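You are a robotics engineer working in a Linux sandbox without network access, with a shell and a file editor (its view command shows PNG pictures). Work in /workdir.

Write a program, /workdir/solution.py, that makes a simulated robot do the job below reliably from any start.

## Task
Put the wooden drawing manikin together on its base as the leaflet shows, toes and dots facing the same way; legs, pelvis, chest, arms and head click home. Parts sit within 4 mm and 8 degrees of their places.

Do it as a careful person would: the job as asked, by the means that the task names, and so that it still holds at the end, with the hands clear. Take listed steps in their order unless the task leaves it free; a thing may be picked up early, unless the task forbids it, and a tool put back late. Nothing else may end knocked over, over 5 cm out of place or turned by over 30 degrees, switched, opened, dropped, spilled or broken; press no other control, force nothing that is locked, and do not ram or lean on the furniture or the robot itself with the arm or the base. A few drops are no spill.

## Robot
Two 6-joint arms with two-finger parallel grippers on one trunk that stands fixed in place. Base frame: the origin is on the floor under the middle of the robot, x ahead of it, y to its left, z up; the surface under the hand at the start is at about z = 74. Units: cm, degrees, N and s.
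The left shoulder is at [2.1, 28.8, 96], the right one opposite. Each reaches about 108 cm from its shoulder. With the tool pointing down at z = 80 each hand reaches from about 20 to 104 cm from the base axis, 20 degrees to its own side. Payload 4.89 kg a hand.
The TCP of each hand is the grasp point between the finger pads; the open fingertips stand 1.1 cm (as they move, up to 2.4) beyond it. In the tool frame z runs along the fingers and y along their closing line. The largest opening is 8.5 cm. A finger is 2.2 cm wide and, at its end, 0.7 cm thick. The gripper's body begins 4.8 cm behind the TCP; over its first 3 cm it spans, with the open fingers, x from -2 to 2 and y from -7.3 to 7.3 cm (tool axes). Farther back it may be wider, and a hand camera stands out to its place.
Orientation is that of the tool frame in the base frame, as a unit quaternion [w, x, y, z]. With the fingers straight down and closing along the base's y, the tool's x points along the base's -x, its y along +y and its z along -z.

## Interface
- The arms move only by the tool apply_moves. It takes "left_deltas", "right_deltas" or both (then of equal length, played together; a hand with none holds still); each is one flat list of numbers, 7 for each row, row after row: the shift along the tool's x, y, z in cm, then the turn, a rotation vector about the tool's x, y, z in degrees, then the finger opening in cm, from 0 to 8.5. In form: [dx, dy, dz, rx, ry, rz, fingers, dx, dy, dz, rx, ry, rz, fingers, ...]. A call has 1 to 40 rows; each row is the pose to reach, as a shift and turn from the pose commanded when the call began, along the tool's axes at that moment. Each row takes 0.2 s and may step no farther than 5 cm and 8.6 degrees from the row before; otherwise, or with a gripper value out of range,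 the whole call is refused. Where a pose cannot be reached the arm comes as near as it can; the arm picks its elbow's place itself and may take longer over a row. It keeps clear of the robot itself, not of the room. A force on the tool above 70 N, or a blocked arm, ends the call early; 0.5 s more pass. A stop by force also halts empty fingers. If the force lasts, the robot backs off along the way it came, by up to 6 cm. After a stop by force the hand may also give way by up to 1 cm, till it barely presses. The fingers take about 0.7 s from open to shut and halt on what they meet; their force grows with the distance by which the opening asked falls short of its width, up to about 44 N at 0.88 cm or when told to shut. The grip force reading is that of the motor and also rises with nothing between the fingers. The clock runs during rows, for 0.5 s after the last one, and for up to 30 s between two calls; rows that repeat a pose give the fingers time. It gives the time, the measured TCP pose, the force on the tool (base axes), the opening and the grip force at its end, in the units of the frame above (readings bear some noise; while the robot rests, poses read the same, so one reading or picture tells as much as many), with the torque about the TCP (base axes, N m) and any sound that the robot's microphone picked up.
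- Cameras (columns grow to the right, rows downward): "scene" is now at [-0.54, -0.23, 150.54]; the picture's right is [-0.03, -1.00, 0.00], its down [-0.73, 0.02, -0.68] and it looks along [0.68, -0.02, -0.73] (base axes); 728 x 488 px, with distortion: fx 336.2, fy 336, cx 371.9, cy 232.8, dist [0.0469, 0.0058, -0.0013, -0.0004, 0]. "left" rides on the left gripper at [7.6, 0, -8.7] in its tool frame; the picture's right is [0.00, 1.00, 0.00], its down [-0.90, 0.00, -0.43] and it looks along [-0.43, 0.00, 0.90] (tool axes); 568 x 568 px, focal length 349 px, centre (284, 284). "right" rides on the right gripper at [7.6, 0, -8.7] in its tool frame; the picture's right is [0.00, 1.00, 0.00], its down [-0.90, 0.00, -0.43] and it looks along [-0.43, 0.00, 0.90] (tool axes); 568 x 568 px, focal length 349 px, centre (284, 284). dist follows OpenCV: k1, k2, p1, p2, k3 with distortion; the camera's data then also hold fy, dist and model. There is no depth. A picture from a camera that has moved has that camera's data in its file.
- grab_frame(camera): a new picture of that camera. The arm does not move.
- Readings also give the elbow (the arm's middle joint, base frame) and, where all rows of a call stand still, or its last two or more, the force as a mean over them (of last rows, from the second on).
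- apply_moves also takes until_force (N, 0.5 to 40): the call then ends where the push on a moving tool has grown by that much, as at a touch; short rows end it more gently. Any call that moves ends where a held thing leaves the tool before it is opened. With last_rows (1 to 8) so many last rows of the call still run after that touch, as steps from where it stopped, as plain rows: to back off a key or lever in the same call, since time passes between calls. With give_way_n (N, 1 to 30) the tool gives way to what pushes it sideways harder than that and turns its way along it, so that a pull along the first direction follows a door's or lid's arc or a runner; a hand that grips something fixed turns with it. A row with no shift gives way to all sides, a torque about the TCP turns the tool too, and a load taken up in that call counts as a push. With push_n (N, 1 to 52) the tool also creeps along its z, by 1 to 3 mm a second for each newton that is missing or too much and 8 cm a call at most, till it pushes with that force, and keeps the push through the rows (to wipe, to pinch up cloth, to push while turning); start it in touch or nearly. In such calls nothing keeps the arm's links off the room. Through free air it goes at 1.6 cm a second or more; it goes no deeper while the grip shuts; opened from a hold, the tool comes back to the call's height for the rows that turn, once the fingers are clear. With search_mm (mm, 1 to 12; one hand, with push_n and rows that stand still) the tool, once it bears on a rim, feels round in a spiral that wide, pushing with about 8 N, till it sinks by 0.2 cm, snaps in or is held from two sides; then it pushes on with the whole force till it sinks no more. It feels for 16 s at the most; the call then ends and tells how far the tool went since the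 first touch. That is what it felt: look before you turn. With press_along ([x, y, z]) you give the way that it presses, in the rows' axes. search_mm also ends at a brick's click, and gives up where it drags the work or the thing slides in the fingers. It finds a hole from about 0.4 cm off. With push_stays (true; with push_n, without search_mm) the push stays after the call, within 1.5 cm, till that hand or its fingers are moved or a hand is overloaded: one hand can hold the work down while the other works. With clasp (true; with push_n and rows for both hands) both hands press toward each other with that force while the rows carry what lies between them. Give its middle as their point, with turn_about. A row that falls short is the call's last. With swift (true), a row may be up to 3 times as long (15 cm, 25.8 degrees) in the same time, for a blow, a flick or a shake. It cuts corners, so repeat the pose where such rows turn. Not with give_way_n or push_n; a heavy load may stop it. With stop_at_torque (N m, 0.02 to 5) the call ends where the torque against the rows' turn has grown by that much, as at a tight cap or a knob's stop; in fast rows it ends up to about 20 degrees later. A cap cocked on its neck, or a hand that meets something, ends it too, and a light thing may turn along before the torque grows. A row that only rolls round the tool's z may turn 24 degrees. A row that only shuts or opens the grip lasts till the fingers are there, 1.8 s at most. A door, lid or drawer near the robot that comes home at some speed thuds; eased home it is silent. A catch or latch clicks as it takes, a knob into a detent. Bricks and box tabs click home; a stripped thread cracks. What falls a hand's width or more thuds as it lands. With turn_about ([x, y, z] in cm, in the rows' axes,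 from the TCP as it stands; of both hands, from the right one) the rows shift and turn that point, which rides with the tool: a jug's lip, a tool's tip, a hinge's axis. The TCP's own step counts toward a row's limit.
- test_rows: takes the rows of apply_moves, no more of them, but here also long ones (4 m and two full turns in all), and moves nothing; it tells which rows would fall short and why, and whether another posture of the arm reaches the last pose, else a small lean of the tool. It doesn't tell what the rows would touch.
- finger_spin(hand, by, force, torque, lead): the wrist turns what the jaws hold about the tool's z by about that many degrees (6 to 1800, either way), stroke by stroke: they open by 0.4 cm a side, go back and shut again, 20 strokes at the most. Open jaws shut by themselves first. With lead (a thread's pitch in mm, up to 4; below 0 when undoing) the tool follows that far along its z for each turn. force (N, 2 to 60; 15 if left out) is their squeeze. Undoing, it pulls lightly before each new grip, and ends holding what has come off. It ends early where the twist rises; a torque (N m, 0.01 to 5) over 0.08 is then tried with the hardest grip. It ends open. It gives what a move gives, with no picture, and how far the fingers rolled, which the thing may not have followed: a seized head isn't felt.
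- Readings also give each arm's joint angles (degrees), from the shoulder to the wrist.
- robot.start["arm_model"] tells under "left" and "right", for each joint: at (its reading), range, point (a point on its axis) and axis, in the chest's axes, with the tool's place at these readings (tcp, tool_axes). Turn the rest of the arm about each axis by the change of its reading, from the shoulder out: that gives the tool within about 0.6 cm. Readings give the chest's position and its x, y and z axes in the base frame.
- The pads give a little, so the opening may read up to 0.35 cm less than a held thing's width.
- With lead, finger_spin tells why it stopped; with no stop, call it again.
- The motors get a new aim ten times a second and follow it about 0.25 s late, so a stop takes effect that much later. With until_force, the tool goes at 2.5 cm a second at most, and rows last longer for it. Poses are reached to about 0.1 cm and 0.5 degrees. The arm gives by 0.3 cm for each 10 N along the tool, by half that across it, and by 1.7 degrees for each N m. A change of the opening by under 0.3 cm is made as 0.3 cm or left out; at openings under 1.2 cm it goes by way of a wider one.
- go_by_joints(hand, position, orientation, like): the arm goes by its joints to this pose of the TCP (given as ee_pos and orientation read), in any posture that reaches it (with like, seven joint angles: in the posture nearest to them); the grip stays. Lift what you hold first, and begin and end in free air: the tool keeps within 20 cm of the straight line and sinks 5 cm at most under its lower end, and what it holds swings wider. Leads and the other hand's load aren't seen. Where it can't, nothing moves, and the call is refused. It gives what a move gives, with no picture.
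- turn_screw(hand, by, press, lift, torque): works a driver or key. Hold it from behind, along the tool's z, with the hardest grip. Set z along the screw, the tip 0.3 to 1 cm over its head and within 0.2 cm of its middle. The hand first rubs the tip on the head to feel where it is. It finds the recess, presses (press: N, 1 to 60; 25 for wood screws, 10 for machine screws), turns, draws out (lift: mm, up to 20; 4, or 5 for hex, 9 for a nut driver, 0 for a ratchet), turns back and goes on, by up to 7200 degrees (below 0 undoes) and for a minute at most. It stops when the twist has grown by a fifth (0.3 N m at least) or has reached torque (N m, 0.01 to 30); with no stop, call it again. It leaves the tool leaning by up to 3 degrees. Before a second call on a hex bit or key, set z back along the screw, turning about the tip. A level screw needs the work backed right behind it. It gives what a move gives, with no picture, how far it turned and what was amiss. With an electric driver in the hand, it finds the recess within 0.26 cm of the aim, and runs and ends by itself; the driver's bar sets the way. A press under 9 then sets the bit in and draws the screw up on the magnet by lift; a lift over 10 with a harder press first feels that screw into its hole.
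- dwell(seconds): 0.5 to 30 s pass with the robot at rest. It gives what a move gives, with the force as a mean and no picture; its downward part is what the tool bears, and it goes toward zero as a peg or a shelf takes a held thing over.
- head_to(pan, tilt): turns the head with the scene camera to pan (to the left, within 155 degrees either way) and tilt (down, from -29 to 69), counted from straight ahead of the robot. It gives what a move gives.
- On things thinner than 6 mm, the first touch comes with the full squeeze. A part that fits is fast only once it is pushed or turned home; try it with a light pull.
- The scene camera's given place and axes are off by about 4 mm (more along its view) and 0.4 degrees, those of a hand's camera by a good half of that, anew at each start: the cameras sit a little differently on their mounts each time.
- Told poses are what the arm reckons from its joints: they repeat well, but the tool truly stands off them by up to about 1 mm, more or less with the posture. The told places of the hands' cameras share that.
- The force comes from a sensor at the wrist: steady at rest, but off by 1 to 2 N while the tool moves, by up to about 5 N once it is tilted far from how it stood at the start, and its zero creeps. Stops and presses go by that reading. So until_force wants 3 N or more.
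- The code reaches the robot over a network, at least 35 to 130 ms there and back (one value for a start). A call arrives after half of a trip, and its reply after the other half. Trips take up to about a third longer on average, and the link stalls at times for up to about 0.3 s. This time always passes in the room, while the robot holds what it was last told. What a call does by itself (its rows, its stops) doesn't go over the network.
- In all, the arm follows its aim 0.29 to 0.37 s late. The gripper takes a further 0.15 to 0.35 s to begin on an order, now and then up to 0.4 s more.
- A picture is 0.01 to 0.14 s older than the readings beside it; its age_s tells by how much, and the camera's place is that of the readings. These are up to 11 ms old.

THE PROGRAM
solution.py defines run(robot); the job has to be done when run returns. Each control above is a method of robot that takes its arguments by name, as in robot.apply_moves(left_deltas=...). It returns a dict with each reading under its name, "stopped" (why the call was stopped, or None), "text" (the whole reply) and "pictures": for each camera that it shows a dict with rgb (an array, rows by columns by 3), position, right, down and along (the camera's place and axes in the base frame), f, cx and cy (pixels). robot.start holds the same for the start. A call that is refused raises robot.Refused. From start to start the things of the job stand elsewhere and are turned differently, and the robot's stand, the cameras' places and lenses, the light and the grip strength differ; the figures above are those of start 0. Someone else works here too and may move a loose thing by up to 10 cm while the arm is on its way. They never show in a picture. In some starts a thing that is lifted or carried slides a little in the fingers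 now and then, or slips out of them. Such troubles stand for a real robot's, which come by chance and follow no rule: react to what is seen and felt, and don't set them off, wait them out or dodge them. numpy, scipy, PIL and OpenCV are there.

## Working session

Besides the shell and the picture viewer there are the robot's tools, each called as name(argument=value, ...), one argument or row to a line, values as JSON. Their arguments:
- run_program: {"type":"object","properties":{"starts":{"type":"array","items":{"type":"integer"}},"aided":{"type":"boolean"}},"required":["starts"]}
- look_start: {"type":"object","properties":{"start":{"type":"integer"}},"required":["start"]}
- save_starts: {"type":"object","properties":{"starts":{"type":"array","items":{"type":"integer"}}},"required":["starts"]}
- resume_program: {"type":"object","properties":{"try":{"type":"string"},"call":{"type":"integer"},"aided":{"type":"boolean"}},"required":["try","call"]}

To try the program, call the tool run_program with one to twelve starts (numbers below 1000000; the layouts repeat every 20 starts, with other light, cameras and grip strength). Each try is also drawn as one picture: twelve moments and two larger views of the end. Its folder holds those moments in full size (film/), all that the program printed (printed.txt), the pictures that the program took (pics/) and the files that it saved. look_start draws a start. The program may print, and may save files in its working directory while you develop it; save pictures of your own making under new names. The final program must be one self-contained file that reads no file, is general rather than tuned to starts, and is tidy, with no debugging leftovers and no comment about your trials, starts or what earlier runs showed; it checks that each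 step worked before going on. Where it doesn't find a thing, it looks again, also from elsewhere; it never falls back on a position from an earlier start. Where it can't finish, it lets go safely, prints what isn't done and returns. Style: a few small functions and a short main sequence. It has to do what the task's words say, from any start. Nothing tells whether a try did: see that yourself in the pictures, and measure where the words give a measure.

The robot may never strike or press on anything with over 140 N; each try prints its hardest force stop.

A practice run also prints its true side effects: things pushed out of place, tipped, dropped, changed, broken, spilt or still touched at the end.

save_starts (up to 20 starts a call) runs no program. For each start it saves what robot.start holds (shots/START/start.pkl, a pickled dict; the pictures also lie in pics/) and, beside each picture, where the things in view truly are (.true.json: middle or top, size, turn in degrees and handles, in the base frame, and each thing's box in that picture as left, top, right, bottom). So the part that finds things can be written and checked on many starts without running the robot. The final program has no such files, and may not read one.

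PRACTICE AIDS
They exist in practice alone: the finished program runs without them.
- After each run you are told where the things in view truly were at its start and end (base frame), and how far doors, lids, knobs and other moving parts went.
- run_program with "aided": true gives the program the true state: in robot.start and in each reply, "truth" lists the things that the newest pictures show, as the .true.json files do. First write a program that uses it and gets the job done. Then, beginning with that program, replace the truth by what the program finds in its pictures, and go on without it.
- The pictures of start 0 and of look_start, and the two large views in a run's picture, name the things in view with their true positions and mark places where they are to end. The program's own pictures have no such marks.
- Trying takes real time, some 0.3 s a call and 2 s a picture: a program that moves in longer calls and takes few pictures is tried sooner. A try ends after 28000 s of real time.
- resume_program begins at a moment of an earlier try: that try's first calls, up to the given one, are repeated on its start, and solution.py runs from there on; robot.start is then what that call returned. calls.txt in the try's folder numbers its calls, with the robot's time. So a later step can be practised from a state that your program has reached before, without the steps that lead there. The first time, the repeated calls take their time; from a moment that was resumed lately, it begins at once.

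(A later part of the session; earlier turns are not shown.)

run_program(
  starts=[81,83,84,86,87,89],
  aided=true,
)

```text
start 81: the program ran to its end; ended at 1485 s after 638 calls; force stops 0; side effects: mk chest on the floor; picture: runs/034_start81/film.png
truly, at the start (base frame, cm): manikin base middle [97.2, -5.0, 74.9], turned 74.0 degrees; waist ball middle [69.2, 9.6, 74.9], turned -158.0 degrees; straight leg middle [73.2, -24.6, 75.1], turned -72.0 degrees; bent leg middle [72.2, 28.0, 75.1], turned -99.0 degrees; pelvis block middle [79.3, -8.2, 75.1], turned 60.0 degrees; chest block middle [86.1, 15.2, 75.7], turned -37.0 degrees; straight arm middle [88.7, 36.0, 74.7], turned -83.0 degrees; bent arm middle [85.2, -21.2, 74.6], turned -81.0 degrees; manikin head middle [70.5, -6.7, 75.4], turned -15.0 degrees
truly, at the end (base frame, cm): manikin base middle [77.0, 2.8, 74.9], turned -22.0 degrees; waist ball middle [77.3, 3.8, 93.7], turned 163.0 degrees; straight leg middle [78.3, 2.3, 83.0], turned -22.0 degrees; bent leg middle [75.1, 2.1, 83.0], turned -21.0 degrees; pelvis block middle [77.4, 3.8, 92.9], turned -22.0 degrees; chest block middle [98.8, -18.9, 1.7], turned -93.0 degrees; straight arm middle [80.0, -12.0, 74.7], turned -53.0 degrees; bent arm middle [85.2, -21.2, 74.6], turned -81.0 degrees; manikin head middle [70.5, -6.7, 75.4], turned -15.0 degrees
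truly, parts that move: red mailer right inner wall turns from 90 (shut) to 0 (open) degrees: 0 at the start, 0 to 0 on the way, 0 at the end; red mailer right wall top turns from 90 (shut) to 0 (open) degrees: -0 at the start, -0 to -0 on the way, -0 at the end; red mailer right front ear turns from 90 (shut) to 0 (open) degrees: -0 at the start, -0 to -0 on the way, -0 at the end; red mailer right outer wall turns from 90 (shut) to 0 (open) degrees: -0 at the start, -0 to -0 on the way, -0 at the end
Trouble: the bent leg is not in its place
Trouble: the pelvis has shifted in the fingers
Trouble: the chest is no longer in the fingers
Trouble: no camera can get close
Trouble: the chest is not where it was
Trouble: no camera can get close
Trouble: the chest is not where it was
Not done: the chest is not on; the bent arm is not on; the straight arm is not on; the head is not on

start 83: the program ran to its end; ended at 1542 s after 698 calls; force stops 0; side effects: none; picture: runs/034_start83/film.png
truly, at the start (base frame, cm): manikin base middle [67.6, 7.5, 74.9], turned -77.0 degrees; waist ball middle [76.6, 38.2, 74.9], turned 11.0 degrees; straight leg middle [65.0, -14.7, 75.1], turned -92.0 degrees; bent leg middle [64.4, 29.9, 75.1], turned -101.0 degrees; pelvis block middle [90.3, -0.1, 75.1], turned 153.0 degrees; chest block middle [90.9, 18.6, 75.7], turned 177.0 degrees; straight arm middle [84.0, 32.6, 74.7], turned -92.0 degrees; bent arm middle [76.0, -22.0, 74.6], turned -105.0 degrees; manikin head middle [88.7, 6.3, 75.4], turned -84.0 degrees
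truly, at the end (base frame, cm): manikin base middle [73.4, 3.9, 74.9], turned -29.0 degrees; waist ball middle [73.9, 4.8, 93.7], turned -114.0 degrees; straight leg middle [74.6, 3.2, 83.0], turned -29.0 degrees; bent leg middle [71.5, 3.4, 83.0], turned -28.0 degrees; pelvis block middle [73.9, 4.8, 92.9], turned -28.0 degrees; chest block middle [73.9, 4.8, 98.4], turned -31.0 degrees; straight arm middle [70.8, 6.7, 93.9], turned -32.0 degrees; bent arm middle [79.2, 1.7, 102.4], turned -30.0 degrees; manikin head middle [73.9, 4.8, 103.2], turned 104.0 degrees; crayon box middle [68.0, 73.5, 74.8], turned 7.0 degrees
Trouble: the pelvis has shifted in the fingers
Trouble: the chest is not in its place
Trouble: the left hand did not arrive: None
Trouble: the bent arm has shifted in the fingers
Trouble: the straight arm has shifted in the fingers
The manikin is together.

start 84: the program ran to its end; ended at 2142 s after 912 calls; force stops 0; side effects: mk arm straight on the floor; picture: runs/034_start84/film.png
truly, at the start (base frame, cm): manikin base middle [76.8, 5.1, 74.9], turned -163.0 degrees; waist ball middle [63.9, 39.8, 74.9], turned -110.0 degrees; straight leg middle [65.2, -23.6, 75.1], turned -90.0 degrees; bent leg middle [66.6, 26.1, 75.1], turned -97.0 degrees; pelvis block middle [94.5, -10.4, 75.1], turned -101.0 degrees; chest block middle [90.8, 15.2, 75.7], turned -148.0 degrees; straight arm middle [88.5, 35.4, 74.7], turned -59.0 degrees; bent arm middle [77.8, -24.1, 74.6], turned -48.0 degrees; manikin head middle [76.0, -36.3, 75.4], turned 87.0 degrees
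truly, at the end (base frame, cm): manikin base middle [72.6, 3.2, 74.9], turned -20.0 degrees; waist ball middle [72.9, 4.0, 93.7], turned 124.0 degrees; straight leg middle [73.9, 2.7, 83.0], turned -21.0 degrees; bent leg middle [70.8, 2.3, 83.0], turned -19.0 degrees; pelvis block middle [72.9, 4.1, 92.9], turned -18.0 degrees; chest block middle [72.9, 4.1, 98.4], turned -23.0 degrees; straight arm middle [92.6, 50.3, 0.7], turned -10.0 degrees; bent arm middle [78.7, 1.8, 102.4], turned -21.0 degrees; manikin head middle [76.0, -36.3, 75.4], turned 87.0 degrees; crayon box middle [73.0, 68.5, 74.8], turned 7.0 degrees
truly, parts that move: red mailer right inner wall turns from 90 (shut) to 0 (open) degrees: 0 at the start, 0 to 0 on the way, 0 at the end; red mailer right wall top turns from 90 (shut) to 0 (open) degrees: -0 at the start, -0 to -0 on the way, -0 at the end; red mailer right outer wall turns from 90 (shut) to 0 (open) degrees: -0 at the start, -0 to -0 on the way, -0 at the end; red mailer right front ear turns from 90 (shut) to 0 (open) degrees: -0 at the start, -0 to -0 on the way, -0 at the end; red mailer right back ear turns from 90 (shut) to 0 (open) degrees: 0 at the start, 0 to 0 on the way, 0 at the end
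Trouble: the bent leg is not in its place
Trouble: the pelvis is not in its place
Trouble: the left hand did not arrive: stopped in row 16 (left hand): the held thing left the tool; the commanded pose is now the measured one
Trouble: the pelvis has shifted in the fingers
Trouble: the waist ball is not in its place
Trouble: the chest is no longer in the fingers
Trouble: the straight arm is not in its place
Trouble: the straight arm has not been seen
Trouble: the straight arm has not been seen
Trouble: the straight arm has not been seen
Trouble: the straight arm has not been seen
Not done: the straight arm is not on; the head is not on

start 86: the program ran to its end; ended at 1482 s after 682 calls; force stops 0; side effects: none; picture: runs/034_start86/film.png
truly, at the start (base frame, cm): manikin base middle [77.1, 9.3, 74.9], turned 178.0 degrees; waist ball middle [75.6, 22.3, 74.9], turned -8.0 degrees; straight leg middle [61.9, -23.4, 75.1], turned -94.0 degrees; bent leg middle [64.8, 22.3, 75.1], turned -84.0 degrees; pelvis block middle [76.3, -6.6, 75.1], turned 82.0 degrees; chest block middle [63.6, 41.2, 75.7], turned 138.0 degrees; straight arm middle [77.8, 37.9, 74.7], turned -114.0 degrees; bent arm middle [83.7, -23.6, 74.6], turned -91.0 degrees; manikin head middle [64.0, 0.6, 75.4], turned -50.0 degrees
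truly, at the end (base frame, cm): manikin base middle [74.1, 6.0, 74.9], turned -23.0 degrees; waist ball middle [74.5, 7.0, 93.7], turned -108.0 degrees; straight leg middle [75.4, 5.4, 83.0], turned -23.0 degrees; bent leg middle [72.2, 5.2, 83.0], turned -22.0 degrees; pelvis block middle [74.5, 6.9, 92.9], turned -23.0 degrees; chest block middle [74.5, 6.9, 98.4], turned -23.0 degrees; straight arm middle [71.2, 8.4, 93.9], turned -24.0 degrees; bent arm middle [80.1, 4.5, 102.4], turned -23.0 degrees; manikin head middle [74.4, 7.0, 103.1], turned 53.0 degrees; crayon box middle [68.0, 68.5, 74.8], turned 7.0 degrees
truly, parts that move: red mailer right inner wall turns from 90 (shut) to 0 (open) degrees: 0 at the start, 0 to 0 on the way, 0 at the end; red mailer right wall top turns from 90 (shut) to 0 (open) degrees: -0 at the start, -0 to -0 on the way, -0 at the end; red mailer right outer wall turns from 90 (shut) to 0 (open) degrees: -0 at the start, -0 to -0 on the way, -0 at the end; red mailer right front ear turns from 90 (shut) to 0 (open) degrees: -0 at the start, -0 to -0 on the way, -0 at the end; red mailer right back ear turns from 90 (shut) to 0 (open) degrees: 0 at the start, 0 to 0 on the way, 0 at the end
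Trouble: the bent leg is not in its place
Trouble: the left hand did not arrive: stopped in row 10 (left hand): the held thing left the tool; the commanded pose is now the measured one
Trouble: the pelvis is not in its place
Trouble: the chest is not in its place
Trouble: the straight arm has shifted in the fingers
The manikin is together.

start 87: the program ran to its end; ended at 1891 s after 796 calls; force stops 0; side effects: none; picture: runs/034_start87/film.png
truly, at the start (base frame, cm): manikin base middle [76.3, -3.6, 74.9], turned 13.0 degrees; waist ball middle [69.9, -18.5, 74.9], turned -5.0 degrees; straight leg middle [59.4, -27.3, 75.1], turned -92.0 degrees; bent leg middle [62.8, 15.9, 75.1], turned -95.0 degrees; pelvis block middle [62.4, -4.5, 75.1], turned -47.0 degrees; chest block middle [90.5, -3.8, 75.7], turned 54.0 degrees; straight arm middle [81.7, 21.6, 74.7], turned -93.0 degrees; bent arm middle [68.5, -32.6, 74.6], turned -70.0 degrees; manikin head middle [86.2, -15.2, 75.4], turned 121.0 degrees
truly, at the end (base frame, cm): manikin base middle [72.9, 3.6, 74.9], turned -25.0 degrees; waist ball middle [73.2, 4.6, 93.7], turned 81.0 degrees; straight leg middle [74.1, 3.0, 83.0], turned -25.0 degrees; bent leg middle [71.0, 2.9, 83.0], turned -24.0 degrees; pelvis block middle [73.3, 4.5, 92.9], turned -26.0 degrees; chest block middle [73.3, 4.5, 98.4], turned -25.0 degrees; straight arm middle [70.0, 6.0, 93.9], turned -23.0 degrees; bent arm middle [78.9, 1.9, 102.4], turned -25.0 degrees; manikin head middle [73.3, 4.5, 103.1], turned -130.0 degrees; crayon box middle [68.0, 63.5, 74.8], turned 7.0 degrees; red mailer right inner wall middle [68.7, 72.6, 74.1], turned to 0.0 degrees (shut 90.0, open 0.0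); nib box middle [79.0, 63.0, 74.8], turned -100.0 degrees; red mailer right front ear middle [61.1, 79.3, 74.1], turned to -0.0 degrees (shut 90.0, open 0.0); red mailer right wall top middle [68.7, 75.5, 74.1], turned to -0.0 degrees (shut 90.0, open 0.0)
truly, parts that move: red mailer right inner wall turns from 90 (shut) to 0 (open) degrees: 0 at the start, 0 to 0 on the way, 0 at the end; red mailer right front ear turns from 90 (shut) to 0 (open) degrees: -0 at the start, -0 to -0 on the way, -0 at the end; red mailer right wall top turns from 90 (shut) to 0 (open) degrees: -0 at the start, -0 to -0 on the way, -0 at the end
Trouble: the bent leg is not in its place
Trouble: the pelvis is not in its place
Trouble: the waist ball is not in its place
Trouble: the chest is not in its place
Trouble: the bent arm has shifted in the fingers
Trouble: the fingers missed the bent arm
Trouble: the straight arm has shifted in the fingers
The manikin is together.

start 89: the program ran to its end; ended at 1441 s after 626 calls; force stops 0; side effects: mk chest on the floor; picture: runs/034_start89/film.png
truly, at the start (base frame, cm): manikin base middle [69.3, 8.7, 74.9], turned 79.0 degrees; waist ball middle [62.9, -4.4, 74.9], turned 153.0 degrees; straight leg middle [64.9, -18.7, 75.1], turned -101.0 degrees; bent leg middle [62.0, 27.4, 75.1], turned -99.0 degrees; pelvis block middle [89.5, -19.0, 75.1], turned 52.0 degrees; chest block middle [74.0, 50.1, 75.7], turned -50.0 degrees; straight arm middle [75.7, 27.8, 74.7], turned -91.0 degrees; bent arm middle [78.2, -22.1, 74.6], turned -94.0 degrees; manikin head middle [82.3, 14.7, 75.4], turned 81.0 degrees; crayon box middle [68.0, 73.5, 74.8], turned 7.0 degrees; nib box middle [79.0,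 73.0, 74.8], turned -100.0 degrees; leaflet middle [103.4, 24.3, 87.3], turned -108.0 degrees
truly, at the end (base frame, cm): manikin base middle [72.9, 2.8, 74.9], turned -21.0 degrees; waist ball middle [73.2, 3.7, 93.7], turned 103.0 degrees; straight leg middle [74.2, 2.3, 83.0], turned -21.0 degrees; bent leg middle [71.0, 2.0, 83.0], turned -20.0 degrees; pelvis block middle [73.2, 3.7, 92.9], turned -20.0 degrees; straight arm middle [64.9, 27.0, 74.7], turned -31.0 degrees; bent arm middle [78.2, -22.1, 74.6], turned -94.0 degrees; manikin head middle [70.9, 18.0, 75.4], turned 81.0 degrees; crayon box middle [68.0, 73.5, 74.8], turned 7.0 degrees
truly, parts that move: red mailer right inner wall turns from 90 (shut) to 0 (open) degrees: 0 at the start, 0 to 0 on the way, 0 at the end; red mailer right outer wall turns from 90 (shut) to 0 (open) degrees: -0 at the start, -0 to -0 on the way, -0 at the end; red mailer right lid wing turns from 90 (shut) to 0 (open) degrees: 0 at the start, 0 to 0 on the way, 0 at the end; red mailer right front ear turns from 90 (shut) to 0 (open) degrees: -0 at the start, -0 to -0 on the way, -0 at the end
Trouble: the bent leg is not in its place
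Trouble: the pelvis has shifted in the fingers
Trouble: the chest is not in its place
Trouble: the chest has not been seen
Trouble: the chest has not been seen
Trouble: the chest has not been seen
Trouble: the chest has not been seen
Not done: the chest is not on; the bent arm is not on; the straight arm is not on; the head is not on
```

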